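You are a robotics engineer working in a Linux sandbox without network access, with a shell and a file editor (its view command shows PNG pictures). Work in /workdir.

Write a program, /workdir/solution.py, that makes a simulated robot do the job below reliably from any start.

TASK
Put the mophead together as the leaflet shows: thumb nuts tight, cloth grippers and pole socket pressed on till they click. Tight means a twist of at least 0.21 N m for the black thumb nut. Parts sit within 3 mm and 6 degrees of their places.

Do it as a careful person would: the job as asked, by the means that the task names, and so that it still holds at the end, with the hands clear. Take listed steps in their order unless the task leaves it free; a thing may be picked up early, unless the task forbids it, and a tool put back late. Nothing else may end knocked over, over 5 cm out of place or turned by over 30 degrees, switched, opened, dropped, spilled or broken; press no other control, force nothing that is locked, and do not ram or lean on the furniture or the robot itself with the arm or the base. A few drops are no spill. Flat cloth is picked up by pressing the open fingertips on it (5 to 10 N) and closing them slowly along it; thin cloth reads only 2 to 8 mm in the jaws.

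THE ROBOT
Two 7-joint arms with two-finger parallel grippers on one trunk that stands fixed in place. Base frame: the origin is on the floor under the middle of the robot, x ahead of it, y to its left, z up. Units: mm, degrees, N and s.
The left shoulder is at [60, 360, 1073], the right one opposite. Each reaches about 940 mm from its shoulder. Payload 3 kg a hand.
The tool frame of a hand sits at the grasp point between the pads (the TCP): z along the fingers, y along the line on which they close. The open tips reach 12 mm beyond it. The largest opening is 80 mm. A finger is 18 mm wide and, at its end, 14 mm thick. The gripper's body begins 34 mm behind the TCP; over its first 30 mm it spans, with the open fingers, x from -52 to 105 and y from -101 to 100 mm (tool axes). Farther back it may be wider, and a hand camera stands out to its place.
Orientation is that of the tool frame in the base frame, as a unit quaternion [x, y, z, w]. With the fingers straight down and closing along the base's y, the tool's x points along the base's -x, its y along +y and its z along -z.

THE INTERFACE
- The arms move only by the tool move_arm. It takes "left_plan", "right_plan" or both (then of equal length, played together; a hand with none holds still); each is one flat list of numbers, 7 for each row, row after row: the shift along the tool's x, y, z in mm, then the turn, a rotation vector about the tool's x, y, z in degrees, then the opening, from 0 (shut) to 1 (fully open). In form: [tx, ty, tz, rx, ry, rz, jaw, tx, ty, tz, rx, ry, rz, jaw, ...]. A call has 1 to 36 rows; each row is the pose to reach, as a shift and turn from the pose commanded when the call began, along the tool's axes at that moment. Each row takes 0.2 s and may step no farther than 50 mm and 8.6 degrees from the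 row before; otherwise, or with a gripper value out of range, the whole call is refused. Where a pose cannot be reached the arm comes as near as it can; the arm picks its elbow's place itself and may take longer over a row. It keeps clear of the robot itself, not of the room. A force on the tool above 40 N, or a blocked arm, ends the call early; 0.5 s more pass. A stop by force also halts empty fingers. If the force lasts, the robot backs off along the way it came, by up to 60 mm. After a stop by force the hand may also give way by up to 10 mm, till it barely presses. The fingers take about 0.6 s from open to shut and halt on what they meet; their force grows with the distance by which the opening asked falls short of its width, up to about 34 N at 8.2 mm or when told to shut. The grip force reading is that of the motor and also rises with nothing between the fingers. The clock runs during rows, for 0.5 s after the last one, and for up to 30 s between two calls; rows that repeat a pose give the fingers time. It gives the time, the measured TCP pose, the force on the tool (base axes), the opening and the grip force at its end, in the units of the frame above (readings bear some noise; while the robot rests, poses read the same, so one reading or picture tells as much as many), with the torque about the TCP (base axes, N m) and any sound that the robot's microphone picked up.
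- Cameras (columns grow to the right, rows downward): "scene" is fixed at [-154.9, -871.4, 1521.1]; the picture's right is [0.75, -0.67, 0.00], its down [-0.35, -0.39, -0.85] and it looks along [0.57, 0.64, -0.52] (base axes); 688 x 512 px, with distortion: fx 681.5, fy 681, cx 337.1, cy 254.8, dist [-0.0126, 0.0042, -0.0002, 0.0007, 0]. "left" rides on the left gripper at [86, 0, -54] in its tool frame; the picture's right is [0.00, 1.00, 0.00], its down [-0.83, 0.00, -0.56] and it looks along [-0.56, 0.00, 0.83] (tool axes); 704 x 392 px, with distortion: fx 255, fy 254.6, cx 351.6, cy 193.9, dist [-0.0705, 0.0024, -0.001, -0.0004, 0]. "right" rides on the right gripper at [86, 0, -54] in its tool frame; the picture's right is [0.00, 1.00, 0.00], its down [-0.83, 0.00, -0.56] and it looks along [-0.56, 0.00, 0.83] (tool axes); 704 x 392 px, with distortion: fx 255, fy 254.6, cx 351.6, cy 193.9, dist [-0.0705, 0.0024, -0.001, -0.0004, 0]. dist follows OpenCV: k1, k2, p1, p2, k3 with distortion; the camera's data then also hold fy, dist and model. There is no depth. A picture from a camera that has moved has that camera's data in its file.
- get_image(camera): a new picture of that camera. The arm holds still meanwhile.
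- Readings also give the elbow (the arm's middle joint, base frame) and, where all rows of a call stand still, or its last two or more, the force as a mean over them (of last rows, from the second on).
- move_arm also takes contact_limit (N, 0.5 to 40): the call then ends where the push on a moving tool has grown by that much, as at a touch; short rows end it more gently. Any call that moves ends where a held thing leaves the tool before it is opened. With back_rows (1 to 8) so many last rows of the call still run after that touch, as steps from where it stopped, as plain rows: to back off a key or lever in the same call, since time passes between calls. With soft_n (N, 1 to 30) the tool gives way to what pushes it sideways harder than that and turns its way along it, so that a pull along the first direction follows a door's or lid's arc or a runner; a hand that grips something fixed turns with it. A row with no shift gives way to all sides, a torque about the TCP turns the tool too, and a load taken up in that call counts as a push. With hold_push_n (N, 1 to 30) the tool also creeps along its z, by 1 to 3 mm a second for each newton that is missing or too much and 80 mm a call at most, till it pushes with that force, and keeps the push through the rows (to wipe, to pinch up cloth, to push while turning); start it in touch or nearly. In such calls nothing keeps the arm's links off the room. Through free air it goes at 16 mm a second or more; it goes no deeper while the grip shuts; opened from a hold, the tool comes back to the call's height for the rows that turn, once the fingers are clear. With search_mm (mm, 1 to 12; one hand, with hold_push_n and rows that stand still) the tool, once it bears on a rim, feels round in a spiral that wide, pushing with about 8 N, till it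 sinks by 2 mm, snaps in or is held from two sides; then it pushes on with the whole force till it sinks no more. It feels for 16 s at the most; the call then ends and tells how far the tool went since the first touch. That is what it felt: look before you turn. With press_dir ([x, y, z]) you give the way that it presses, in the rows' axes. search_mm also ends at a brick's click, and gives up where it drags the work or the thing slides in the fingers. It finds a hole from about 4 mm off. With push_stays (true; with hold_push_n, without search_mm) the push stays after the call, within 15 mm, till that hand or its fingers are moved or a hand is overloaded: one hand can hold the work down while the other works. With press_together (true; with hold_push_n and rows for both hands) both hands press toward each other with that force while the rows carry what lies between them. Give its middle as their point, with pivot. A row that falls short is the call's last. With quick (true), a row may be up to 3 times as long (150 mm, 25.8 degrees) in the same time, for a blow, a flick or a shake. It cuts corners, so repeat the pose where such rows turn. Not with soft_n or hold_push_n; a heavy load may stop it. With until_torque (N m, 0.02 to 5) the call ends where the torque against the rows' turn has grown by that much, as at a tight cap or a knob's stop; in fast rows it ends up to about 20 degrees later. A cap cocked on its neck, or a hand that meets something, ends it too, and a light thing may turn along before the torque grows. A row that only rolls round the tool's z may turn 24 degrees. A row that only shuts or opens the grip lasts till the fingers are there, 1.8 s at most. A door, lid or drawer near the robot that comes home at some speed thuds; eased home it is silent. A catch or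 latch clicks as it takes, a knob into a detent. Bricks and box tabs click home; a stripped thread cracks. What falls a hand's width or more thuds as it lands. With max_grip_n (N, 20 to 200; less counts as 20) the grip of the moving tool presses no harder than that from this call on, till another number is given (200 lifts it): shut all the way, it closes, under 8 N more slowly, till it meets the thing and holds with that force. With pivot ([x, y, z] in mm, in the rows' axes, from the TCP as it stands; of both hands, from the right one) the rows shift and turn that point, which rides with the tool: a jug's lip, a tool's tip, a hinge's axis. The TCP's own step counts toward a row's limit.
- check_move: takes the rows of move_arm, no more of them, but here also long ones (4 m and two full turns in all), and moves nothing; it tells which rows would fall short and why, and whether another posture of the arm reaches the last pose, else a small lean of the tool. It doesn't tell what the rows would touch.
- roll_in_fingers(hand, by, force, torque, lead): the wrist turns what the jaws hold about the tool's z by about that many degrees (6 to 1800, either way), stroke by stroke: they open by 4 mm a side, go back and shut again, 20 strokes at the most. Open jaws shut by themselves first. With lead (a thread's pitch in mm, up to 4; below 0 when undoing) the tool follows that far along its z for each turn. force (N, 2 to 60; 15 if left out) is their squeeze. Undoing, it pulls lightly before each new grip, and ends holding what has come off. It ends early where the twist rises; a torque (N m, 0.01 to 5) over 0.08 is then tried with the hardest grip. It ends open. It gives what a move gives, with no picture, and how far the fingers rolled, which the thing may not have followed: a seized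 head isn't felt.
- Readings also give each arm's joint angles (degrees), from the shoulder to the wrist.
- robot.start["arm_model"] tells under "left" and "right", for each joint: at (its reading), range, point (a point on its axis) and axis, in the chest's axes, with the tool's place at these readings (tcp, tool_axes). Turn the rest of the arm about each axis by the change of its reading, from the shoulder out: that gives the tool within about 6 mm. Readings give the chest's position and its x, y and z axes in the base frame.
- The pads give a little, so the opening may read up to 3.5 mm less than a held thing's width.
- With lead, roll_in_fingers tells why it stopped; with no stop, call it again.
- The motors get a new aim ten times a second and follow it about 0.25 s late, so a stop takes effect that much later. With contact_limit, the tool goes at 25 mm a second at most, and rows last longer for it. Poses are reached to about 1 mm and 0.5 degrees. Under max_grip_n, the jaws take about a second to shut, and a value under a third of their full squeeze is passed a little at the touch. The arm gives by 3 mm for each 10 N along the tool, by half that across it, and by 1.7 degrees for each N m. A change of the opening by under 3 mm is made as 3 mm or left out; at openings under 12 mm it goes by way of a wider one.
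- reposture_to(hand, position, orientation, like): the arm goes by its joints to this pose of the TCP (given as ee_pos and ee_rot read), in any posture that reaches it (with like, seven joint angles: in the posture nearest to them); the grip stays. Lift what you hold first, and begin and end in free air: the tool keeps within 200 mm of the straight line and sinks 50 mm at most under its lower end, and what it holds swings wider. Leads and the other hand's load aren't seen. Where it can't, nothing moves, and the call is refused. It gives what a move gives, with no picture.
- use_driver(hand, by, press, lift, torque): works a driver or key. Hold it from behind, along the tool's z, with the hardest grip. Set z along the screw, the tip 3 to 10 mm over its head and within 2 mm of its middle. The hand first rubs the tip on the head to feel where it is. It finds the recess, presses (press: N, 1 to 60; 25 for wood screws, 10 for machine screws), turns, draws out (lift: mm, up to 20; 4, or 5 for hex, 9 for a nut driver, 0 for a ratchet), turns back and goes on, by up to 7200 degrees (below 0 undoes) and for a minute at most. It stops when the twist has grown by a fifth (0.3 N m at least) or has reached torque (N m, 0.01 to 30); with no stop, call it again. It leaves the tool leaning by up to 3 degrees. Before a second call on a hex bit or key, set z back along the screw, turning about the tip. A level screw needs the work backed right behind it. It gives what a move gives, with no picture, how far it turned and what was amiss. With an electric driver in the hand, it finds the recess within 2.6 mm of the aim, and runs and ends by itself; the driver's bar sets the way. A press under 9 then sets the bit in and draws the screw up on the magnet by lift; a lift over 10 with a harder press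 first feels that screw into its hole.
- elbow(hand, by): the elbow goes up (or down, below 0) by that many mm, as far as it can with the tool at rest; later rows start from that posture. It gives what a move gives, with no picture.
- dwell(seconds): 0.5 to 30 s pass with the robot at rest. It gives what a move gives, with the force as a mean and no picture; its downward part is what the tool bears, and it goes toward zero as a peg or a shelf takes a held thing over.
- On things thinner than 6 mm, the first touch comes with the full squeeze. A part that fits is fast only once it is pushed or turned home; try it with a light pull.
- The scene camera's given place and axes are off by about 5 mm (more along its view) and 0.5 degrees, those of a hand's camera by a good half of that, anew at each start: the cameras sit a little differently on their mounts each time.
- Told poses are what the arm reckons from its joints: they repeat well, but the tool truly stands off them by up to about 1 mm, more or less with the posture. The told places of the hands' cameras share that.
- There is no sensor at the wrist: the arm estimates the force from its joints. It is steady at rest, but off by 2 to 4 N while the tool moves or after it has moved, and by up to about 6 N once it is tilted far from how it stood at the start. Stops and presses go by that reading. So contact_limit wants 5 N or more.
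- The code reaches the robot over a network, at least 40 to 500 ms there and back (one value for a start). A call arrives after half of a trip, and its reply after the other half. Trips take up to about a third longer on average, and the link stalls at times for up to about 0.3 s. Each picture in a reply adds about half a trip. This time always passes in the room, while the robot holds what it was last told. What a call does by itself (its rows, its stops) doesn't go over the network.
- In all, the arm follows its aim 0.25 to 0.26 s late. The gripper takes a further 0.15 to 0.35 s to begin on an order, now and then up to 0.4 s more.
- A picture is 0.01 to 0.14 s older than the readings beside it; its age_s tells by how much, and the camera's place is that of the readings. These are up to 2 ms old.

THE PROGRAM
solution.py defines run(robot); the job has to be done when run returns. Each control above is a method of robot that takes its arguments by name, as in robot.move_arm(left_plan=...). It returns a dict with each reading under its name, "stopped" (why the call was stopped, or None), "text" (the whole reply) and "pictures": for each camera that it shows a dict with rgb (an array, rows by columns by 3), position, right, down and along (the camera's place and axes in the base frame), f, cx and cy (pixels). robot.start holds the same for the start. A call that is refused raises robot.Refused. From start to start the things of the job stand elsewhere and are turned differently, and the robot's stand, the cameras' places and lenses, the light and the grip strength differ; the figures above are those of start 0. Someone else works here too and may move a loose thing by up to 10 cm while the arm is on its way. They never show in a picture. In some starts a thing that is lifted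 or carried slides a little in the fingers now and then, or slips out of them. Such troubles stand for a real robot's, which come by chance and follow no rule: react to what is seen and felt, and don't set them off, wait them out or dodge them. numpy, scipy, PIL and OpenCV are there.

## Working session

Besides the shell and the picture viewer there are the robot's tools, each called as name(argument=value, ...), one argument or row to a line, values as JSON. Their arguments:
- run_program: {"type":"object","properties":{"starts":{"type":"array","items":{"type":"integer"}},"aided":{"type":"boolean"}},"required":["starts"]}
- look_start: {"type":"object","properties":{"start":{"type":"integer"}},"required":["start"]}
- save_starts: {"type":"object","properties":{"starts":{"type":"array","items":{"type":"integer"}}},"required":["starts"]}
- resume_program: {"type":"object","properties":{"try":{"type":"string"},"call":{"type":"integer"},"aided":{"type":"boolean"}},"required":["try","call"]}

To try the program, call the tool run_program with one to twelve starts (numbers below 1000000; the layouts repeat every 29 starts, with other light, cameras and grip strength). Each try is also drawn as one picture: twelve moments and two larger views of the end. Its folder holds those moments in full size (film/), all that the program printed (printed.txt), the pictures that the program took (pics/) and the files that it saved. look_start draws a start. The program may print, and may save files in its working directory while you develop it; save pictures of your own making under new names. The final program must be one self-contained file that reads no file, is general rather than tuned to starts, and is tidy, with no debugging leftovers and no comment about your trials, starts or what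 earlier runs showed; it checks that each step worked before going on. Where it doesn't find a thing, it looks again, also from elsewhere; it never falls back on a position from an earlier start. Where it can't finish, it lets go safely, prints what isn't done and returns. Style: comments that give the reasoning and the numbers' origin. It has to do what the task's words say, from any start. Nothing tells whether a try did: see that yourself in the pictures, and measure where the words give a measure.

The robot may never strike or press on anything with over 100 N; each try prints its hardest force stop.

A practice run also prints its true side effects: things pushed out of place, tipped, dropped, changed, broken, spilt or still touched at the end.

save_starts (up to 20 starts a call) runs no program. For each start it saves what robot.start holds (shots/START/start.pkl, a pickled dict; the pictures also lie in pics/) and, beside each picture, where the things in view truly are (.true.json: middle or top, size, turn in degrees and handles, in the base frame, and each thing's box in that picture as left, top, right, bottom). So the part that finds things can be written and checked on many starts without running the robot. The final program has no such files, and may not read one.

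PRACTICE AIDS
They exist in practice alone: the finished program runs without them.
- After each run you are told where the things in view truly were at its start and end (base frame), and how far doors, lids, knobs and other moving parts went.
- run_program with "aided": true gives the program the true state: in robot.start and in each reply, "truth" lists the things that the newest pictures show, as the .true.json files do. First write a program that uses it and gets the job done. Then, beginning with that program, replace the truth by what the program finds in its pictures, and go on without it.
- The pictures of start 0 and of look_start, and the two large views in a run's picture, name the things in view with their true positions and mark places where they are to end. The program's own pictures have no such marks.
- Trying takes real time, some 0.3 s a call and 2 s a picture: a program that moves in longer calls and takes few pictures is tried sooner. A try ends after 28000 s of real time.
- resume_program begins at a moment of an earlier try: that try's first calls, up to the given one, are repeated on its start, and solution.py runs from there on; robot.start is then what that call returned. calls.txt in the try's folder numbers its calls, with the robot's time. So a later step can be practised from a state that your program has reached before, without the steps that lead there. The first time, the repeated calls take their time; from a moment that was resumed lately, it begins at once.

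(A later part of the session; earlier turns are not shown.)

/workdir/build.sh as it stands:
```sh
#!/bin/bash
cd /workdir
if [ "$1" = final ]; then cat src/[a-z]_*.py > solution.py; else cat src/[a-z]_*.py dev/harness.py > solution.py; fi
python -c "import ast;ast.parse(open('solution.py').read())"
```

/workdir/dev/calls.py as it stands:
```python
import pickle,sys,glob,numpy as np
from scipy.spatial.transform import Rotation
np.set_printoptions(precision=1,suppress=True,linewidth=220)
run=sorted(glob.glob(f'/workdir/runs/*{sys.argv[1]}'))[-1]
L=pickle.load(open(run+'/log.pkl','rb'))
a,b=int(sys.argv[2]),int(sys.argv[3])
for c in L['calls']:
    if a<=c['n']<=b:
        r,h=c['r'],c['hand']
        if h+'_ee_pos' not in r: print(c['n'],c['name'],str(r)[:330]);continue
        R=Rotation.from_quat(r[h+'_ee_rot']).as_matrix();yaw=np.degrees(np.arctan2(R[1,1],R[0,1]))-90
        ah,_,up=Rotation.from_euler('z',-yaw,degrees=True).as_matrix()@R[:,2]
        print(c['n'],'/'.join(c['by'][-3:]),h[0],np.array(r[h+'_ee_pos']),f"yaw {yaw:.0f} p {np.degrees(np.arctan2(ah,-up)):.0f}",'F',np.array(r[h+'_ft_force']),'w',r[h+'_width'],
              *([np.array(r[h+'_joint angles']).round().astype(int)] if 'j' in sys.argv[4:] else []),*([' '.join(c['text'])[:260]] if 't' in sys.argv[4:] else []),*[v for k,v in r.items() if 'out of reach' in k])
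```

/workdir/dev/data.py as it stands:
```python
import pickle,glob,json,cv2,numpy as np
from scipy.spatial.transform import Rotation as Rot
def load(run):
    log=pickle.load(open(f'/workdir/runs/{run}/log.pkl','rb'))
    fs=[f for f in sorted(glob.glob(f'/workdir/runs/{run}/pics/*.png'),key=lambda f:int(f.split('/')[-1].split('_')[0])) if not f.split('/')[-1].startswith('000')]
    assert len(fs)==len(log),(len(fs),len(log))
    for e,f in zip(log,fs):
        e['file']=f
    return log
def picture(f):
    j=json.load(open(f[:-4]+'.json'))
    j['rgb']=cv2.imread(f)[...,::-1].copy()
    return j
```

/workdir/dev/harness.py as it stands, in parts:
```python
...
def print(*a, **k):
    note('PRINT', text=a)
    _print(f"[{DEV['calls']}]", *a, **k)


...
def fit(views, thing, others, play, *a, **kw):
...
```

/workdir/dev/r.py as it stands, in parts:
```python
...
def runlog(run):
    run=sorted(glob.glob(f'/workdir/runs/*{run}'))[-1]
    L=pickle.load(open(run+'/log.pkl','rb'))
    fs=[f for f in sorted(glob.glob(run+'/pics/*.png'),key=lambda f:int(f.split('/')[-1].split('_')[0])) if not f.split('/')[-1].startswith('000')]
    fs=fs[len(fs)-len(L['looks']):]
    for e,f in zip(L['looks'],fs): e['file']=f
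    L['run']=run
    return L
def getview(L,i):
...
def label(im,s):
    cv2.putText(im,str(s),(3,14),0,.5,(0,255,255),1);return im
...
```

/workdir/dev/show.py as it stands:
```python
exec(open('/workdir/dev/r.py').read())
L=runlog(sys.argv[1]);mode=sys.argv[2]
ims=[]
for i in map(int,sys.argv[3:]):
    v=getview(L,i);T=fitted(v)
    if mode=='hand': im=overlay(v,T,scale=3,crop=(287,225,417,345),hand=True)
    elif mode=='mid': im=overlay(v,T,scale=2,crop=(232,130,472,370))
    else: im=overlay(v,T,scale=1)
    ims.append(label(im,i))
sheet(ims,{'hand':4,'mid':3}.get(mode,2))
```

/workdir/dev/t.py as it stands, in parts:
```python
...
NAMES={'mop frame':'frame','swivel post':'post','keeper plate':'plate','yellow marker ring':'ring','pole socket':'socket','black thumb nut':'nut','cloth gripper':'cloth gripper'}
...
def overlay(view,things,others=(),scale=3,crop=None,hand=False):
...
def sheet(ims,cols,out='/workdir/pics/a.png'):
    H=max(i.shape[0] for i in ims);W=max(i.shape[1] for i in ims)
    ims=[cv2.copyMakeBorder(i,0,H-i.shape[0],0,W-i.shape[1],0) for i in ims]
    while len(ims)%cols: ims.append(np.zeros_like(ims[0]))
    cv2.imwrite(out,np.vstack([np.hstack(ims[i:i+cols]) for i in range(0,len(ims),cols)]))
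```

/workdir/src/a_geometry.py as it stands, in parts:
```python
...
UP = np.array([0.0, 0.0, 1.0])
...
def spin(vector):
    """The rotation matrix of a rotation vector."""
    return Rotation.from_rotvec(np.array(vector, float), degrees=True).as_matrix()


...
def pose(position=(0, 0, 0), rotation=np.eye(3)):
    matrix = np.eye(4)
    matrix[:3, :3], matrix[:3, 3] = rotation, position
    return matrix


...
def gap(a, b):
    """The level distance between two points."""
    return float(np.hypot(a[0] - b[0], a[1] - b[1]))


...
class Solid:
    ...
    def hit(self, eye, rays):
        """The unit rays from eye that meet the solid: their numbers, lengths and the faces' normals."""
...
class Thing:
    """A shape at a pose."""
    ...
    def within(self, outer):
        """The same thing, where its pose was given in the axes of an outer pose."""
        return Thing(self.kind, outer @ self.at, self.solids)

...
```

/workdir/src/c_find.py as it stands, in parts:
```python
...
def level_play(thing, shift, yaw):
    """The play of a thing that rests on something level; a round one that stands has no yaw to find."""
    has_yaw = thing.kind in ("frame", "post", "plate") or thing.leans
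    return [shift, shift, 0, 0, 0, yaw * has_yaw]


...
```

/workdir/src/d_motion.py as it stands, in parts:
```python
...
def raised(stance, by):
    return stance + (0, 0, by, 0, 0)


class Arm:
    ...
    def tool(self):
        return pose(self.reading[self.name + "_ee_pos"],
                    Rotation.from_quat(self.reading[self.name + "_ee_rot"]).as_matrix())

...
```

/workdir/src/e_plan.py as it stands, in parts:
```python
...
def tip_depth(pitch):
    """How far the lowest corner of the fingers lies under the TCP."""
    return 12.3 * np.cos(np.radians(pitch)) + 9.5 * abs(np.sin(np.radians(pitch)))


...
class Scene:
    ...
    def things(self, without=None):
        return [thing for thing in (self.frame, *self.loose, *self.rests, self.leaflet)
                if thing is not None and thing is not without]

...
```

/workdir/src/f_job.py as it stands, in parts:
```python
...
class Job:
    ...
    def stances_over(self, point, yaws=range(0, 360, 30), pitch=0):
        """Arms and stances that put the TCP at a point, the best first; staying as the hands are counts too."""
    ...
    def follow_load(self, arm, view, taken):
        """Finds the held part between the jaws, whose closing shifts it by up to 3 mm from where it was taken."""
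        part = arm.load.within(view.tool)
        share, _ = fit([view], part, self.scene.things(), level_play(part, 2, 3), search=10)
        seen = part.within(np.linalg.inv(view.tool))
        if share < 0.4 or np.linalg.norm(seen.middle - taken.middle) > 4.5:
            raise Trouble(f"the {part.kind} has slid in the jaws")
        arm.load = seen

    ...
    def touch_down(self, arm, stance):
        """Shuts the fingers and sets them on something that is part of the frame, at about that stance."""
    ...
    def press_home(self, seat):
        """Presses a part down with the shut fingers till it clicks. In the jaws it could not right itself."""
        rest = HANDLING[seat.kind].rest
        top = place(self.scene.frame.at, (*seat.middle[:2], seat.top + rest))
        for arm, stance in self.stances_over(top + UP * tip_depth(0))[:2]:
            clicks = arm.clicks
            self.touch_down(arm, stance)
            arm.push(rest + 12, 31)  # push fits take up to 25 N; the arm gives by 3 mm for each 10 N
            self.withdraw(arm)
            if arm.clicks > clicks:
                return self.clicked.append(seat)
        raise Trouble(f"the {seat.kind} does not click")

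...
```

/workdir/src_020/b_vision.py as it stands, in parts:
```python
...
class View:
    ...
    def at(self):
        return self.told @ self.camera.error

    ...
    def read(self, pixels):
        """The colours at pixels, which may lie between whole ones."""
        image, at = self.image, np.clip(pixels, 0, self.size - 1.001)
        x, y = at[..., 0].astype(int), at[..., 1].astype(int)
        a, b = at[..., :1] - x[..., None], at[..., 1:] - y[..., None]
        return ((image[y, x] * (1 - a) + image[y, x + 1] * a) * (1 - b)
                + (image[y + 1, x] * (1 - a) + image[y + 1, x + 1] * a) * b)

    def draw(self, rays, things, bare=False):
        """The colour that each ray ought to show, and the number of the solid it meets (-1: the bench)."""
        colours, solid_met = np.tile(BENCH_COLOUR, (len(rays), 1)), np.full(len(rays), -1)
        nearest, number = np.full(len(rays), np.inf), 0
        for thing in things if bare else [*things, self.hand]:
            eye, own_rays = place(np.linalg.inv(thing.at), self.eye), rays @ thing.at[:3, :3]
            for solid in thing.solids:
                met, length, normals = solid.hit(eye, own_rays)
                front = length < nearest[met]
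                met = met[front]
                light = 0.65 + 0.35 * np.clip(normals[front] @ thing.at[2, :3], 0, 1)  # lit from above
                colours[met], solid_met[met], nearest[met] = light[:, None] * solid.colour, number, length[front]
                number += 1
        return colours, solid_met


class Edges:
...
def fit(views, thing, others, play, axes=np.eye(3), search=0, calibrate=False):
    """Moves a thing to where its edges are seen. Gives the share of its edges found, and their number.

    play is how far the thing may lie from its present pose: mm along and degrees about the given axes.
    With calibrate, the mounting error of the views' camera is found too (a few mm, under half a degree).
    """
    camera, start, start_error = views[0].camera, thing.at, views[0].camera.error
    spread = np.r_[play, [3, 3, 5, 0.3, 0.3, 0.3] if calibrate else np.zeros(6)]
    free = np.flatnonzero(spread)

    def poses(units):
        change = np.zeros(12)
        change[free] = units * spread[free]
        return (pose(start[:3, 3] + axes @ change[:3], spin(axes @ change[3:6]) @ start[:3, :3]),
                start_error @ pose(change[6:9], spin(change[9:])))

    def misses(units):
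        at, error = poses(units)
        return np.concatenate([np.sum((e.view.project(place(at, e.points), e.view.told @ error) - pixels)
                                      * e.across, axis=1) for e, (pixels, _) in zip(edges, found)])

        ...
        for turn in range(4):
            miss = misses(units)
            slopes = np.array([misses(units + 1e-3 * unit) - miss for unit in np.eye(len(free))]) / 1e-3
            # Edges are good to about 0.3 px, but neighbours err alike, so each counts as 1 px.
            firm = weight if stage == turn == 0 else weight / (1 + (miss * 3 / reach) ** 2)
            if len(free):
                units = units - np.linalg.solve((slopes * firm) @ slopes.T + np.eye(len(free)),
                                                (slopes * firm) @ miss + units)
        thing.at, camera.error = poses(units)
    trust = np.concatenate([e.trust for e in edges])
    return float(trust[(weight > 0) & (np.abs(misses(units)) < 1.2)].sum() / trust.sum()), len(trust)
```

```bash
cd /workdir && sed -n 14,40p runs/021_start2/notes.txt | cut -c1-220; python dev/calls.py 021_start2 40 56 t | cut -c1-330; grep -n "follow_load\|follow_frame\|PLAN\|touch" runs/021_start5/notes.txt | cut -c1-200 | head -50
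```

```text
[33 t=78] locate kind=cloth gripper look=14 share=0.97 n=72 at=[509.4 -74.5 748. ] moved=[ 2.1 -2.5  0. ] err=[-0.6  0.5  0. ]
[43 t=90] follow_frame kind=frame look=15 share=0.99 n=322 at=[522.8 120.  740. ] moved=[-0.9 -0.   0. ] err=[-1.2  1.   0. ]
[43 t=90] follow_load kind=cloth gripper look=15 share=0.49 n=79 at=[542.9  16.  793.3] moved=[-0.5 -0.1  0. ] err=[-1.1  0.   0.3]
[49 t=96] follow_frame kind=frame look=16 share=0.97 n=325 at=[523.3 120.3 740. ] moved=[0.5 0.3 0. ] err=[-0.7  1.3  0. ]
[49 t=96] follow_load kind=cloth gripper look=16 share=0.43 n=94 at=[543.7  16.7 767. ] moved=[-0.1  0.2  0. ] err=[-0.3  0.7 -0. ]
[50 t=98] touch by=['mount', 'put', 'lower'] hand=right z=762.30 force=[-0.5, -0.6, -0.7] stopped=True w=28.50 went=[]
[51 t=102] stopped why=stopped in row 3 (right hand): it sank and bears again, or is held from two sides; the commanded pose is now the measured one by=['_run_module_as_main', 'mount', 'put', 'bear_down']
[51 t=102] touch by=['mount', 'put', 'bear_down'] hand=right z=757.40 force=[-0.9, -0.5, 0.8] stopped=True w=28.50 went=['ch: [-0.9, -0.6, -4.8]']
[55 t=106] follow_frame kind=frame look=17 share=0.93 n=462 at=[523.1 120.1 740. ] moved=[-0.2 -0.2  0. ] err=[0.1 1.1 0. ]
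[55 t=106] inspect kind=cloth gripper look=17 share=0.94 n=107 at=[542.9  15.5 757.7] moved=[-0.1 -0.3  0.2] err=[-0.1  0.5  0.7]
[55 t=106] PRINT text=('Looking again: the cloth gripper does not click.',)
[69 t=134] find_parts kind=post look=23 share=0.93 n=208 at=[527.1 360.8 768. ] moved=[-0.2 -0.2  0. ] err=[ 0.1 -0.2  0. ]
[69 t=134] find_parts kind=plate look=23 share=0.67 n=402 at=[411.2 101.5 756. ] moved=[-0.5  0.6  0. ] err=[ 1.2 -0.5  0. ]
[69 t=134] find_parts kind=socket look=23 share=0.60 n=208 at=[333.8  36.2 754. ] moved=[-0.1  0.5  0. ] err=[0.8 0.2 0. ]
[69 t=134] find_parts kind=cloth gripper look=23 share=0.78 n=88 at=[342.8 196.2 748. ] moved=[0.1 0.  0. ] err=[-0.2 -0.8  0. ]
[69 t=134] find_parts kind=cloth gripper look=23 share=0.94 n=141 at=[578.2 350.4 748. ] moved=[-0.1  0.2  0. ] err=[0.2 0.4 0. ]
[69 t=134] find_parts kind=cloth gripper look=23 share=0.83 n=137 at=[649.  243.9 748. ] moved=[0.8 0.9 0. ] err=[1.  0.9 0. ]
[69 t=134] find_parts kind=ring look=23 share=0.16 n=129 at=[359.3 -54.6 746. ] moved=[-5.8  4.2  0. ] err=[-4.7  4.4  0. ]
[69 t=134] find_parts kind=nut look=23 share=0.77 n=94 at=[399.7 269.1 746. ] moved=[ 0.2 -0.   0. ] err=[0.7 0.1 0. ]
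[69 t=134] find_parts kind=nut look=23 share=0.23 n=69 at=[ 325.8 -110.   746. ] moved=[-5.7  1.8  0. ] err=[-4.2  2.   0. ]
[72 t=156] follow_frame kind=frame look=24 share=0.91 n=844 at=[523.1 120.4 740. ] moved=[-1.4  1.7  0. ] err=[0.1 1.4 0. ]
[72 t=156] inspect kind=cloth gripper look=24 share=0.90 n=106 at=[542.9  16.  757.3] moved=[-0.3 -0.1 -0.2] err=[-0.1  1.   0.3]
[72 t=156] PRINT text=('Looking again: the cloth gripper does not click.',)
[86 t=184] find_parts kind=post look=30 share=0.94 n=206 at=[527.1 360.8 768. ] moved=[-0.4 -0.3  0. ] err=[ 0.1 -0.2  0. ]
[86 t=184] find_parts kind=plate look=30 share=0.66 n=400 at=[411.2 101.5 756. ] moved=[-0.9  0.4  0. ] err=[ 1.2 -0.5  0. ]
[86 t=184] find_parts kind=socket look=30 share=0.63 n=208 at=[333.7  36.2 754. ] moved=[-0.1  0.4  0. ] err=[0.7 0.2 0. ]
[86 t=184] find_parts kind=cloth gripper look=30 share=0.80 n=87 at=[342.8 196.4 748. ] moved=[0.1 0.1 0. ] err=[-0.2 -0.6  0. ]
40 fetch/take/go r [509.2 -74.1 822.5] yaw 75 p 0 F [ 0.3  0.7 -0.7] w 26.0 
41 check_move {'stopped': None, 'every row is in reach': ''}
42 put/travel/go r [543.3  16.1 804.9] yaw 72 p 0 F [ 0.   0.4 -1.1] w 26.0 
43 get_image {'stopped': None, 'taken': ''}
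44 mount/put/go r [543.3  15.9 805.1] yaw 72 p 0 F [ 0.   0.4 -1.2] w 26.0 
45 mount/put/go r [543.4  15.7 778.6] yaw 72 p 0 F [-0.1  0.1 -0.8] w 28.0 
46 mount/put/settle r [543.5  15.6 778.6] yaw 72 p 0 F [-0.6  0.5 -0.8] w 28.5 
47 mount/put/settle r [543.3  15.7 779.6] yaw 71 p 0 F [-0.7  0.3 -0.8] w 28.5 
48 mount/put/settle r [543.6  16.2 778.5] yaw 72 p 0 F [ 0.3  0.5 -0.6] w 28.5 
49 get_image {'stopped': None, 'taken': ''}
50 mount/put/lower r [544.2  16.  774.2] yaw 72 p 0 F [-0.5 -0.6 -0.7] w 28.5 stopped in row 4 (right hand): the force on the tool changed by as much as was asked; the commanded pose now lies on the row's line, as far along as the tool got
51 mount/put/bear_down r [543.3  15.3 769.3] yaw 73 p -0 F [-0.9 -0.5  0.8] w 28.5 the right tool went since the first touch: [-0.9, -0.6, -4.8] stopped in row 3 (right hand): it sank and bears again, or is held from two sides; the commanded pose is now the measured one
52 put/let_go/grip r [543.3  15.3 769.3] yaw 73 p -0 F [-0.2  0.1 -0.6] w 39.5 
53 put/withdraw/go r [543.7  15.4 829.8] yaw 73 p 0 F [-0.2  0.1 -0.4] w 39.5 
54 inspect/travel/go r [543.8  16.6 817.8] yaw 60 p -0 F [0.2 0.3 0.6] w 39.5 
55 get_image {'stopped': None, 'taken': ''}
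56 clear_hands/withdraw/go r [543.6  16.4 868.1] yaw 60 p 0 F [ 0.2  0.2 -0.6] w 39.5 
13:[31 t=56] PLAN kind=cloth gripper tilt=0.00 hand=right grasp=[630.5  19.6 760.    0.    0. ] width=29 next=[ 565.7 -164.6  768.    65.8    0. ] clearance=20.00
15:[45 t=92] follow_frame kind=frame look=15 share=0.97 n=461 at=[529.  -65.1 740. ] moved=[-0.5 -0.3  0. ] err=[-1.  -0.1  0. ]
16:[45 t=92] follow_load kind=cloth gripper look=15 share=0.39 n=73 at=[ 565.2 -163.2  793.4] moved=[-0.   1.1  0. ] err=[-0.8  0.8  0.4]
27:[64 t=145] touch by=['mount', 'set_down', 'lower'] hand=right z=747.70 force=[-0.3, -0.9, 0.0] stopped=True w=25.80 went=[]
28:[67 t=148] PLAN kind=cloth gripper tilt=0.00 hand=right grasp=[ 590.3 -248.9  760.    56.2    0. ] width=29 next=[ 565.4 -164.7  768.    65.8    0. ] clearance=18.49
30:[77 t=160] follow_frame kind=frame look=23 share=0.97 n=467 at=[529.  -64.7 740. ] moved=[-0.2  0.1  0. ] err=[-1.   0.3  0. ]
31:[77 t=160] follow_load kind=cloth gripper look=23 share=0.37 n=73 at=[ 565.3 -163.7  793.5] moved=[0.2 0.9 0. ] err=[-0.7  0.3  0.5]
42:[96 t=213] touch by=['mount', 'set_down', 'lower'] hand=right z=747.80 force=[-3.3, -0.3, -0.5] stopped=True w=25.80 went=[]
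43:[99 t=216] PLAN kind=cloth gripper tilt=0.00 hand=right grasp=[ 589.6 -250.4  760.    56.7    0. ] width=29 next=[ 565.6 -164.9  768.    65.8    0. ] clearance=19.58
45:[111 t=231] follow_frame kind=frame look=31 share=0.97 n=464 at=[529.1 -64.8 740. ] moved=[-0.3  0.2  0. ] err=[-0.9  0.2  0. ]
46:[111 t=231] follow_load kind=cloth gripper look=31 share=0.41 n=75 at=[ 565.2 -163.1  793.3] moved=[0.1 1.2 0. ] err=[-0.8  0.9  0.3]
47:[117 t=237] follow_frame kind=frame look=32 share=0.87 n=430 at=[529.1 -65.  740. ] moved=[-0.  -0.2  0. ] err=[-0.9  0.   0. ]
48:[117 t=237] follow_load kind=cloth gripper look=32 share=0.35 n=83 at=[ 566.  -165.2  767.1] moved=[0.4 0.  0. ] err=[-0.   0.8  0.1]
59:[136 t=291] touch by=['mount', 'set_down', 'lower'] hand=right z=747.60 force=[-2.5, -3.2, 0.7] stopped=True w=26.20 went=[]
60:[139 t=293] PLAN kind=cloth gripper tilt=0.00 hand=right grasp=[ 590.5 -248.9  760.    56.8    0. ] width=29 next=[ 566.2 -166.   768.    65.4    0. ] clearance=17.60
62:[149 t=306] follow_frame kind=frame look=40 share=0.93 n=464 at=[529.  -64.8 740. ] moved=[-1.6  1.1  0. ] err=[-1.   0.2  0. ]
63:[149 t=306] follow_load kind=cloth gripper look=40 share=0.39 n=75 at=[ 566.4 -165.1  793.4] moved=[0.2 0.9 0. ] err=[-0.6  0.9  0.4]
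74:[169 t=362] touch by=['mount', 'set_down', 'lower'] hand=right z=747.60 force=[-1.3, -2.6, -0.4] stopped=True w=26.20 went=[]
75:[172 t=364] PLAN kind=cloth gripper tilt=0.00 hand=right grasp=[ 589.6 -250.4  760.    56.8    0. ] width=29 next=[ 565.5 -164.7  768.    65.8    0. ] clearance=19.76
77:[184 t=380] follow_frame kind=frame look=48 share=0.97 n=462 at=[528.9 -64.9 740. ] moved=[-0.4 -0.   0. ] err=[-1.1  0.1  0. ]
78:[184 t=380] follow_load kind=cloth gripper look=48 share=0.37 n=74 at=[ 565.  -163.7  793.1] moved=[0.3 1.  0. ] err=[-1.   0.3  0.1]
89:[203 t=434] touch by=['mount', 'set_down', 'lower'] hand=right z=748.00 force=[-1.0, -0.7, 0.8] stopped=True w=26.20 went=[]
90:[206 t=437] PLAN kind=cloth gripper tilt=0.00 hand=right grasp=[ 590.5 -250.2  760.    56.9    0. ] width=29 next=[ 565.5 -164.8  768.    65.8   -0. ] clearance=19.21
92:[216 t=450] follow_frame kind=frame look=56 share=0.95 n=466 at=[529.1 -64.9 740. ] moved=[-0.1  0.   0. ] err=[-0.9  0.1  0. ]
93:[216 t=450] follow_load kind=cloth gripper look=56 share=0.41 n=75 at=[ 565.9 -163.2  793.2] moved=[0.1 0.8 0. ] err=[-0.1 -0.2  0.2]
94:[222 t=457] follow_frame kind=frame look=57 share=0.97 n=430 at=[528.9 -64.8 740. ] moved=[-0.2  0.   0. ] err=[-1.1  0.2  0. ]
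95:[222 t=457] follow_load kind=cloth gripper look=57 share=0.46 n=83 at=[ 565.  -164.1  768. ] moved=[ 0.3 -0.2  0. ] err=[-0.  -0.1 -0. ]
96:[226 t=460] follow_frame kind=frame look=58 share=0.97 n=425 at=[528.8 -64.8 740. ] moved=[-0.1  0.   0. ] err=[-1.2  0.2  0. ]
97:[226 t=460] follow_load kind=cloth gripper look=58 share=0.43 n=87 at=[ 564.9 -164.5  767.6] moved=[-0. -0.  0.] err=[-0.1  0.5  0.6]
98:[227 t=463] touch by=['mount', 'put', 'lower'] hand=right z=757.20 force=[-0.6, -2.6, 0.6] stopped=True w=28.50 went=[]
99:[231 t=467] follow_frame kind=frame look=59 share=0.91 n=554 at=[528.4 -64.6 740. ] moved=[-0.4  0.2  0. ] err=[-0.6  0.4  0. ]
```

```bash
cd /workdir && python dev/show.py 021_start5 hand 15 32 56 58 && cp pics/a.png pics/b.png && python dev/show.py 021_start2 hand 15 16 && sed -n 1,13p runs/021_start2/notes.txt | cut -c1-200; cat dev/t.py | head -60
```

```text
[21 t=39] calibrate kind=frame look=9 share=0.94 n=3113 at=[524.6 119.6 740. ] moved=[ 4.5 -1.9  0. ] err=[0.6 0.6 0. ]
[30 t=57] calibrate kind=frame look=13 share=0.93 n=3168 at=[523.7 120.  740. ] moved=[-0.9  0.4  0. ] err=[-0.3  1.   0. ]
[30 t=57] find_parts kind=post look=5 share=0.93 n=205 at=[527.  360.9 768. ] moved=[-0.1 -0.2  0. ] err=[ 0.  -0.1  0. ]
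[30 t=57] find_parts kind=plate look=5 share=0.69 n=396 at=[411.4 101.6 756. ] moved=[-0.   0.2  0. ] err=[ 1.4 -0.4  0. ]
[30 t=57] find_parts kind=socket look=5 share=0.59 n=208 at=[334.   36.2 754. ] moved=[ 0.1 -0.   0. ] err=[1.  0.2 0. ]
[30 t=57] find_parts kind=cloth gripper look=5 share=0.78 n=89 at=[343.  196.3 748. ] moved=[-0.  0.  0.] err=[-0.  -0.7  0. ]
[30 t=57] find_parts kind=cloth gripper look=5 share=0.94 n=144 at=[578.2 350.4 748. ] moved=[-0.1  0.4  0. ] err=[0.2 0.4 0. ]
[30 t=57] find_parts kind=cloth gripper look=5 share=0.83 n=134 at=[648.6 244.  748. ] moved=[1.9 0.2 0. ] err=[0.6 1.  0. ]
[30 t=57] find_parts kind=cloth gripper look=5 share=0.29 n=128 at=[507.3 -72.  748. ] moved=[-3.7  2.3  0. ] err=[-2.7  3.   0. ]
[30 t=57] find_parts kind=ring look=5 share=0.15 n=124 at=[358.6 -53.6 746. ] moved=[-6.7  5.1  0. ] err=[-5.4  5.4  0. ]
[30 t=57] find_parts kind=nut look=5 share=0.79 n=93 at=[399.8 269.2 746. ] moved=[ 0.2 -0.   0. ] err=[0.8 0.2 0. ]
[30 t=57] find_parts kind=nut look=5 share=0.25 n=69 at=[ 326.3 -110.5  746. ] moved=[-5.4  1.3  0. ] err=[-3.7  1.5  0. ]
[31 t=57] PLAN kind=cloth gripper tilt=0.00 hand=right grasp=[507.3 -72.  760.   75.    0. ] width=29 next=[543.9  15.7 768.   56.8   0. ] clearance=30.00
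import sys,glob,time
sys.path.insert(0,'/workdir/dev')
from data import *
for _f in sorted(glob.glob('/workdir/src/[a-f]_*.py')): exec(compile(open(_f).read(),_f,'exec'))
np.set_printoptions(precision=2,suppress=True,linewidth=200)
NAMES={'mop frame':'frame','swivel post':'post','keeper plate':'plate','yellow marker ring':'ring','pole socket':'socket','black thumb nut':'nut','cloth gripper':'cloth gripper'}
def true_thing(t):
    k=NAMES[t['name']];c=np.array(t['centre'],float);R=spin(UP*t['yaw'])
    if k=='frame': c[2]=740
    if k=='socket' and t['tilt']>45: R=R@spin([0,90,0])
    return Thing(k,pose(c,R))
def cameras(s):
    d=pickle.load(open(f'/workdir/shots/{s%29}/start.pkl','rb'))
    return {h:Camera(d['pictures'][h],pose(d[h+'_ee_pos'],Rotation.from_quat(d[h+'_ee_rot']).as_matrix())) for h in HANDS}
def dataset(run,s):
    L=load(run);C=cameras(s);T={}
    for e in L:
        e['view']=View(picture(e['file']),C[e['hand']],e['width'])
        for t in e['truth']: T[(t['name'],tuple(t['centre']))]=t
    return L,C,[true_thing(t) for t in T.values() if t['name'] in NAMES],list(T.values())
def show(I):
    l,b=I[...,0],I[...,1]/5
    return np.clip(np.dstack([l+b,l,l-b])*170,0,255).astype(np.uint8)
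def overlay(view,things,others=(),scale=3,crop=None,hand=False):
    im=show(view.image)
    im=cv2.resize(im,None,fx=scale,fy=scale,interpolation=cv2.INTER_CUBIC)
    P=[]
    for t in things:
        e=Edges(view,t,[o for o in [*things,*others] if o is not t])
        if not len(e.points): continue
        q,w=e.match(1.5);P.append(e.pixels)
        for p,ww in zip(e.pixels,w): cv2.circle(im,tuple(int(round(x)) for x in (p+.5)*scale-.5),1,(0,255,0) if ww>0 else (0,0,255),-1)
    if hand:
        eye=place(np.linalg.inv(view.tool),view.eye)
        for so in view.hand.solids:
            for p in view.project(place(view.tool,so.seen_edges(eye,1.)[0])): cv2.circle(im,tuple(int(round(x)) for x in (p+.5)*scale-.5),1,(255,0,255),-1)
    if crop=='auto' and P:
        P=np.concatenate(P);c=((P.min(0)+P.max(0))/2).astype(int);h=60
        c=np.clip(c,h,view.size-h);crop=(c[0]-h,c[1]-h,c[0]+h,c[1]+h)
    if crop is not None and crop!='auto': im=im[crop[1]*scale:crop[3]*scale,crop[0]*scale:crop[2]*scale]
    return np.ascontiguousarray(im[::-1,::-1])
def sheet(ims,cols,out='/workdir/pics/a.png'):
    H=max(i.shape[0] for i in ims);W=max(i.shape[1] for i in ims)
    ims=[cv2.copyMakeBorder(i,0,H-i.shape[0],0,W-i.shape[1],0) for i in ims]
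    while len(ims)%cols: ims.append(np.zeros_like(ims[0]))
    cv2.imwrite(out,np.vstack([np.hstack(ims[i:i+cols]) for i in range(0,len(ims),cols)]))
```

View /workdir/pics/b.png

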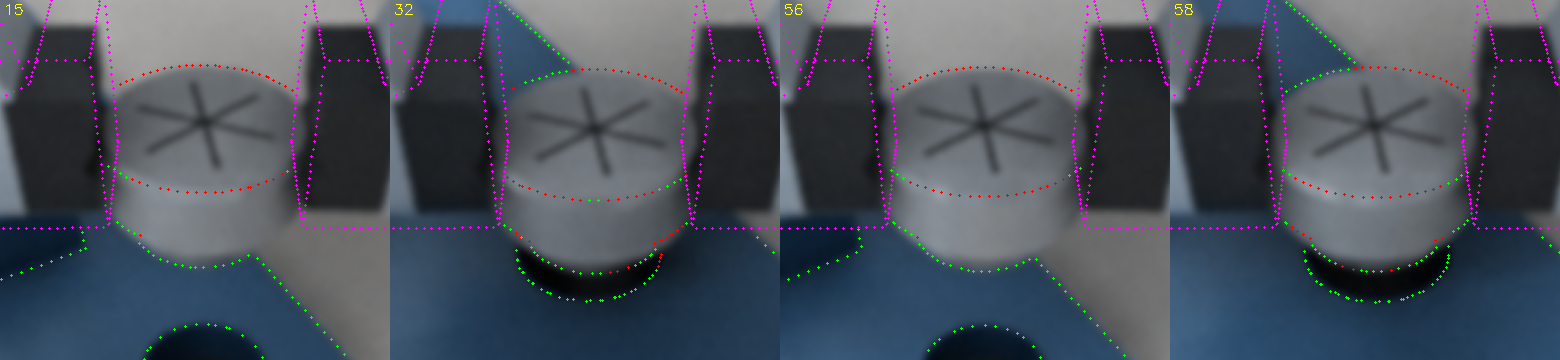

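```bash
cd /workdir && grep -h find_parts runs/021_*/notes.txt | awk '{for(i=1;i<=NF;i++) if($i ~ /^share=/){split($i,a,"="); if(a[2]<0.5) print}}' | cut -c1-170 | head -20; cat > dev/v1.py <<'E'
exec(open('/workdir/dev/r.py').read())
L=runlog('021_start2')
V=[getview(L,i) for i in range(6)]
T=[Thing('ring',pose((364,-59,746))),Thing('nut',pose((330,-112,746))),Thing('cloth gripper',pose((510,-75,748)))]
sheet([label(overlay(v,T,scale=1),i) for i,v in enumerate(V)],2)
for i,v in enumerate(V):
    for t in T:
        t2=Thing(t.kind,t.at.copy());print(i,t.kind,fit([v],t2,[],level_play(t,4,4)),t2.middle-t.middle)
E
python dev/v1.py
```

```text
[30 t=57] find_parts kind=cloth gripper look=5 share=0.29 n=128 at=[507.3 -72.  748. ] moved=[-3.7  2.3  0. ] err=[-2.7  3.   0. ]
[30 t=57] find_parts kind=ring look=5 share=0.15 n=124 at=[358.6 -53.6 746. ] moved=[-6.7  5.1  0. ] err=[-5.4  5.4  0. ]
[30 t=57] find_parts kind=nut look=5 share=0.25 n=69 at=[ 326.3 -110.5  746. ] moved=[-5.4  1.3  0. ] err=[-3.7  1.5  0. ]
[69 t=134] find_parts kind=ring look=23 share=0.16 n=129 at=[359.3 -54.6 746. ] moved=[-5.8  4.2  0. ] err=[-4.7  4.4  0. ]
[69 t=134] find_parts kind=nut look=23 share=0.23 n=69 at=[ 325.8 -110.   746. ] moved=[-5.7  1.8  0. ] err=[-4.2  2.   0. ]
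[86 t=184] find_parts kind=ring look=30 share=0.15 n=123 at=[359.9 -54.7 746. ] moved=[-3.6  4.2  0. ] err=[-4.1  4.3  0. ]
[103 t=233] find_parts kind=ring look=37 share=0.19 n=129 at=[360.2 -55.4 746. ] moved=[-5.3  3.6  0. ] err=[-3.8  3.6  0. ]
[103 t=233] find_parts kind=nut look=37 share=0.30 n=69 at=[ 325.9 -110.3  746. ] moved=[-5.9  1.7  0. ] err=[-4.1  1.7  0. ]
[120 t=283] find_parts kind=ring look=44 share=0.21 n=121 at=[360.1 -54.6 746. ] moved=[-5.2  4.3  0. ] err=[-3.9  4.4  0. ]
[137 t=334] find_parts kind=ring look=51 share=0.17 n=132 at=[359.5 -55.  746. ] moved=[-3.5  3.7  0. ] err=[-4.5  4.   0. ]
[137 t=334] find_parts kind=nut look=51 share=0.21 n=69 at=[ 327.  -111.1  746. ] moved=[-4.2  1.3  0. ] err=[-3.   0.9  0. ]
0 ring (0.98, 50) [1.35 0.31 0.  ]
0 nut (1.0, 25) [1.7  0.22 0.  ]
0 cloth gripper (0.9593234301296083, 25) [0.99 0.66 0.  ]
1 ring (0.9193548387096774, 62) [-0.81  0.41  0.  ]
1 nut (1.0, 34) [-0.42  0.12  0.  ]
1 cloth gripper (0.8650635333919617, 30) [-1.09  0.91  0.  ]
2 ring (0.0, 0) [0. 0. 0.]
2 nut (0.0, 0) [0. 0. 0.]
2 cloth gripper (0.0, 0) [0. 0. 0.]
3 ring (0.0, 0) [0. 0. 0.]
3 nut (0.8940801688057651, 9) [ 2.23 -0.07  0.  ]
3 cloth gripper (1.0, 9) [1.13 0.23 0.  ]
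4 ring (0.0, 0) [0. 0. 0.]
4 nut (0.0, 0) [0. 0. 0.]
4 cloth gripper (0.92493501368109, 27) [1.76 0.59 0.  ]
5 ring (0.0, 0) [0. 0. 0.]
5 nut (0.0, 0) [0. 0. 0.]
5 cloth gripper (0.9182627759741822, 37) [-0.39  0.02  0.  ]
```

View /workdir/pics/a.png

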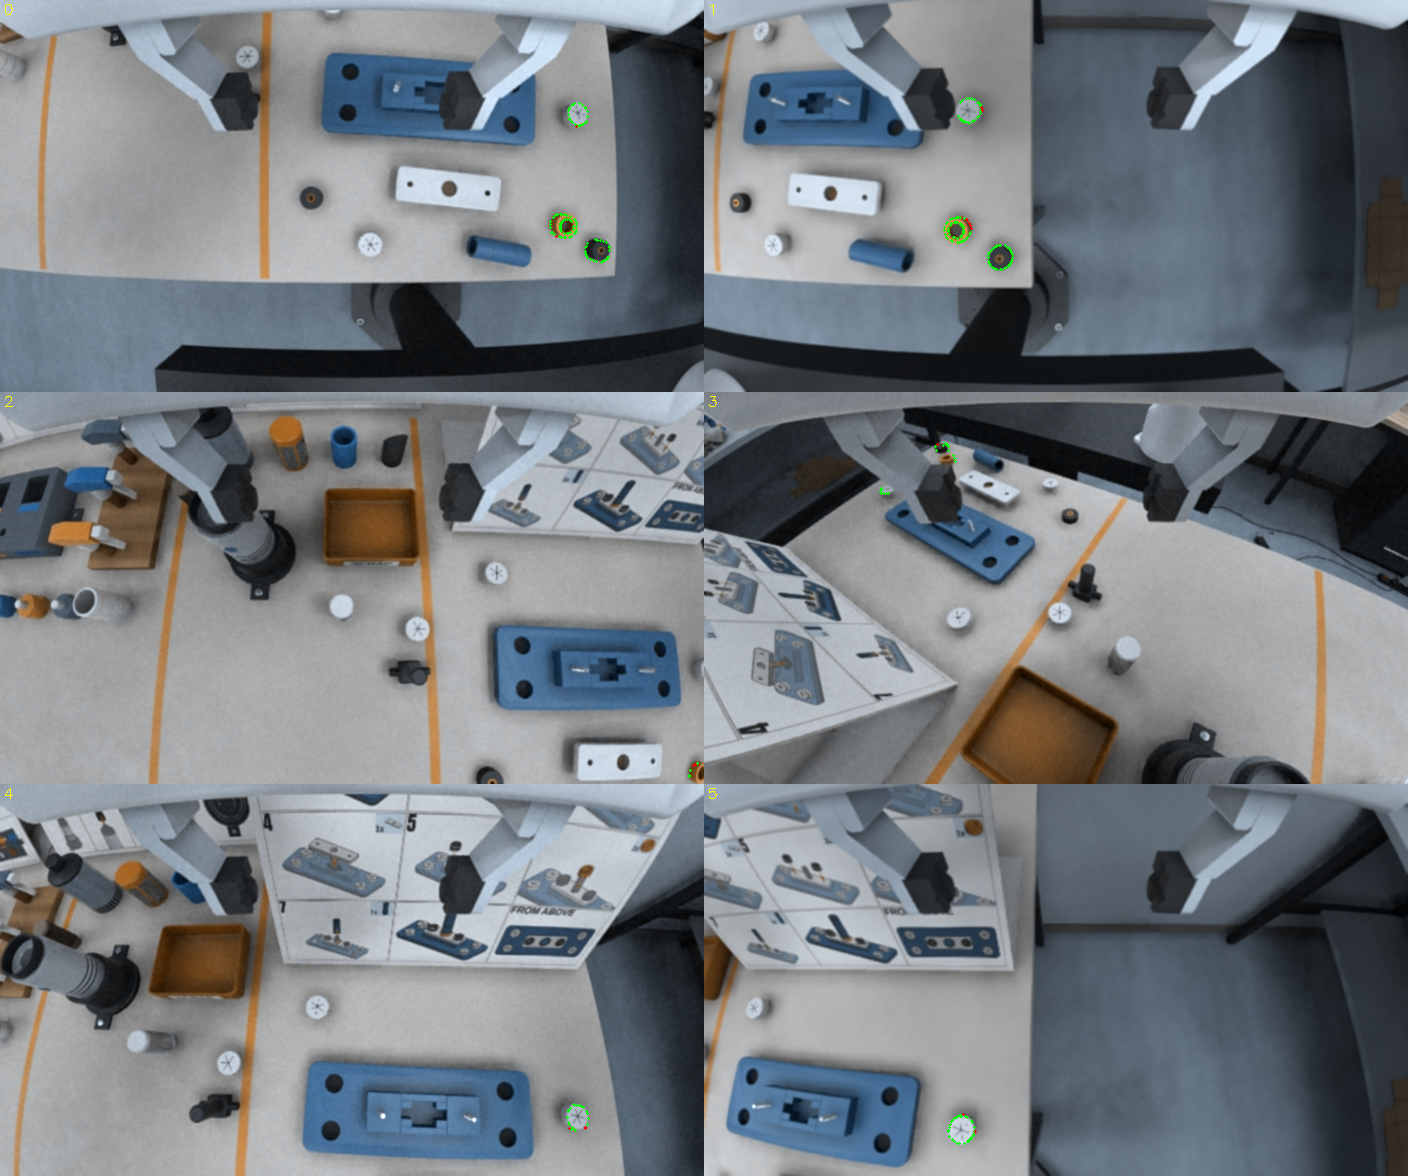

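```bash
cd /workdir && python - <<'E'
p='src/b_vision.py';s=open(p).read()
s=s.replace('''    camera, start, start_error = views[0].camera, thing.at, views[0].camera.error
''','''    camera, start, start_error = views[0].camera, thing.at, views[0].camera.error
    eyes = {view: view.at for view in views}
''')
s=s.replace('''                start_error @ pose(change[6:9], spin(change[9:])))''','''                pose(change[6:9], spin(change[9:])))''')
s=s.replace('''e.view.told @ error) - pixels)''','''eyes[e.view] @ error) - pixels)''')
s=s.replace('''        thing.at, camera.error = poses(units)
''','''        thing.at, error = poses(units)
        camera.error = start_error @ error
''')
s=s.replace('''            for solid in thing.solids:
                met, length, normals = solid.hit(eye, own_rays)''','''            shaded = np.linalg.norm(thing.middle - self.tool[:3, 3]) < 35  # a held part lies in the hand's shadow
            for solid in thing.solids:
                met, length, normals = solid.hit(eye, own_rays)''')
s=s.replace('''                light = 0.65 + 0.35 * np.clip(normals[front] @ thing.at[2, :3], 0, 1)  # lit from above
''','''                light = 0.65 + (SH if shaded else 0.35) * np.clip(normals[front] @ thing.at[2, :3], 0, 1)
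''')
open(p,'w').write(s)
p='src/f_job.py';s=open(p).read()
s=s.replace('''        for arm, stance in self.stances_over(top + UP * tip_depth(0))[:2]:
            clicks = arm.clicks
            self.touch_down(arm, stance)''','''        for arm, stance in self.stances_over(top + UP * (tip_depth(0) + 5))[:2]:
            clicks = arm.clicks
            self.touch_down(arm, raised(stance, -5))''')
open(p,'w').write(s)
E
cat > dev/v2.py <<'E'
exec(open('/workdir/dev/r.py').read())
res=collections.defaultdict(list)
for run in sys.argv[1:]:
    L=runlog(run)
    for f in L['fits']:
        if f['by']!='follow_load' or not f['truth']: continue
        v=getview(L,f['look'])
        if v.load is None: continue
        tr=np.array(f['truth']['centre'])
        if tr[2]>850 or gap(tr,v.things[0].middle)>130: continue
        fr=[g for g in v.fits if g['kind']=='frame']
        if fr: v.things[0].at=fr[0]['at']
        for sh in (0.35,0,-0.15):
            SH=sh
            p=v.load.within(v.tool)
            s,n=fit([v],p,v.things,level_play(p,2,3),search=10)
            e=np.linalg.inv(v.tool)[:3,:3]@(p.middle-tr)
            res[p.kind,sh].append((s,n,*e))
for k,r in sorted(res.items()):
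    r=np.array(r);print(k,len(r),'share min/med',r[:,0].min().round(2),np.median(r[:,0]).round(2),'n',r[:,1].min(),np.median(r[:,1]),'err',r[:,2:].mean(0),r[:,2:].std(0))
E
python dev/v2.py 020_start2 020_start5 020_start6 020_start1 021_start5 021_start4
```

```text
Traceback (most recent call last):
  File "/workdir/dev/v2.py", line 7, in <module>
    v=getview(L,f['look'])
  File "<string>", line 16, in getview
  File "/workdir/src/b_vision.py", line 33, in __init__
    rgb /= self.bench_colour(rgb, [load.within(self.tool)] if load else [])
           ~~~~~~~~~~~~~~~~~^^^^^^^^^^^^^^^^^^^^^^^^^^^^^^^^^^^^^^^^^^^^^^^
  File "/workdir/src/b_vision.py", line 49, in bench_colour
    free = self.draw(rays, held)[1] < 0
           ~~~~~~~~~^^^^^^^^^^^^
  File "/workdir/src/b_vision.py", line 100, in draw
    light = 0.65 + (SH if shaded else 0.35) * np.clip(normals[front] @ thing.at[2, :3], 0, 1)
                    ^^
NameError: name 'SH' is not defined
```

```bash
cd /workdir && sed -i '2i SH=0' dev/v2.py && python dev/v2.py 020_start2 020_start5 020_start6 020_start1 021_start5 021_start4
```

```text
('cloth gripper', -0.15) 11 share min/med 0.5 0.75 n 47.0 50.0 err [-0.18  0.49 -0.2 ] [0.47 0.54 0.29]
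('cloth gripper', 0) 11 share min/med 0.5 0.82 n 21.0 23.0 err [-0.37  0.37 -0.2 ] [0.4  0.5  0.29]
('cloth gripper', 0.35) 11 share min/med 0.35 0.41 n 73.0 75.0 err [-0.31  0.45 -0.2 ] [0.35 0.54 0.29]
```

```bash
cd /workdir && cat > dev/v2.py <<'E'
exec(open('/workdir/dev/r.py').read())
SH=0
res=collections.defaultdict(list)
for run in sys.argv[1:]:
    L=runlog(run)
    for i,e in enumerate(L['looks']):
        if not e['load']: continue
        v=getview(L,i)
        p=v.load.within(v.tool)
        T=[t for t in e['truth'] if NAMES.get(t['name'])==p.kind and gap(t['centre'],p.middle)<10]
        if not T: continue
        tr=np.array(T[0]['centre'])
        if tr[2]>900 or gap(tr,v.things[0].middle)>130 or not p.upright: continue
        fr=[g for g in v.fits if g['kind']=='frame']
        if fr: v.things[0].at=fr[0]['at']
        for sh in (0.35,0,-0.15):
            SH=sh
            p=v.load.within(v.tool)
            s,n=fit([v],p,v.things,level_play(p,2,3),search=10)
            e_=np.linalg.inv(v.tool)[:3,:3]@(p.middle-tr)
            res[p.kind,sh].append((s,n,*e_))
for k,r in sorted(res.items()):
    r=np.array(r);print(k,len(r),'share min/med',r[:,0].min().round(2),np.median(r[:,0]).round(2),'n',r[:,1].min(),np.median(r[:,1]),'err',r[:,2:].mean(0),r[:,2:].std(0))
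E
python dev/v2.py 020_start2 020_start5 020_start6 020_start1 020_start4 021_start5 021_start4
```

```text
('cloth gripper', -0.15) 69 share min/med 0.36 0.7 n 25.0 56.0 err [-0.18  0.49 -0.02] [0.58 0.66 0.33]
('cloth gripper', 0) 69 share min/med 0.0 0.73 n 0.0 45.0 err [-0.22  0.47 -0.02] [0.57 0.68 0.33]
('cloth gripper', 0.35) 69 share min/med 0.29 0.56 n 48.0 82.0 err [-0.02  0.42 -0.02] [0.6  0.62 0.33]
('nut', -0.15) 30 share min/med 0.86 0.98 n 109.0 118.5 err [ 0.44  0.63 -0.1 ] [0.72 0.45 0.41]
('nut', 0) 30 share min/med 0.81 0.98 n 109.0 118.5 err [ 0.45  0.63 -0.1 ] [0.72 0.45 0.41]
('nut', 0.35) 30 share min/med 0.81 0.98 n 109.0 118.5 err [ 0.47  0.63 -0.1 ] [0.71 0.45 0.41]
('plate', -0.15) 17 share min/med 0.51 0.66 n 266.0 405.0 err [ 0.75  0.79 -0.11] [0.69 0.56 0.36]
('plate', 0) 17 share min/med 0.62 0.81 n 120.0 207.0 err [ 0.74  0.78 -0.11] [0.69 0.56 0.36]
('plate', 0.35) 17 share min/med 0.64 0.79 n 267.0 406.0 err [ 0.73  0.77 -0.11] [0.7  0.56 0.36]
('post', -0.15) 13 share min/med 0.67 0.83 n 120.0 132.0 err [ 0.15  0.29 -0.01] [0.88 0.28 0.34]
('post', 0) 13 share min/med 0.67 0.82 n 120.0 132.0 err [ 0.16  0.29 -0.01] [0.88 0.28 0.34]
('post', 0.35) 13 share min/med 0.68 0.83 n 119.0 132.0 err [ 0.18  0.29 -0.01] [0.87 0.28 0.34]
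('ring', -0.15) 9 share min/med 0.59 0.73 n 143.0 146.0 err [ 0.75  0.48 -0.11] [0.45 0.53 0.2 ]
('ring', 0) 9 share min/med 0.54 0.67 n 143.0 146.0 err [ 0.76  0.46 -0.11] [0.44 0.53 0.2 ]
('ring', 0.35) 9 share min/med 0.45 0.62 n 143.0 146.0 err [ 0.76  0.44 -0.11] [0.42 0.52 0.2 ]
('socket', -0.15) 10 share min/med 0.64 0.72 n 144.0 176.0 err [-0.46 -0.02 -2.31] [1.   0.51 0.82]
('socket', 0) 10 share min/med 0.67 0.74 n 144.0 176.0 err [-0.46 -0.03 -2.31] [1.   0.51 0.82]
('socket', 0.35) 10 share min/med 0.63 0.75 n 138.0 171.0 err [-0.46 -0.04 -2.31] [1.   0.52 0.83]
```

```bash
cd /workdir && python - <<'E'
p='src/b_vision.py';s=open(p).read()
s=s.replace('''            shaded = np.linalg.norm(thing.middle - self.tool[:3, 3]) < 35  # a held part lies in the hand's shadow
''','''            # The light comes from above; but the top of a held part lies in the hand's shadow.
            on_top = -0.15 if np.linalg.norm(thing.middle - self.tool[:3, 3]) < 35 else 0.35
''')
s=s.replace("(SH if shaded else 0.35)","on_top")
open(p,'w').write(s)
p='src/f_job.py';s=open(p).read()
s=s.replace("if share < 0.4 or np.linalg.norm(seen.middle","if share < 0.3 or np.linalg.norm(seen.middle")
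open(p,'w').write(s)
E
./build.sh
```

```text
(no output)
```

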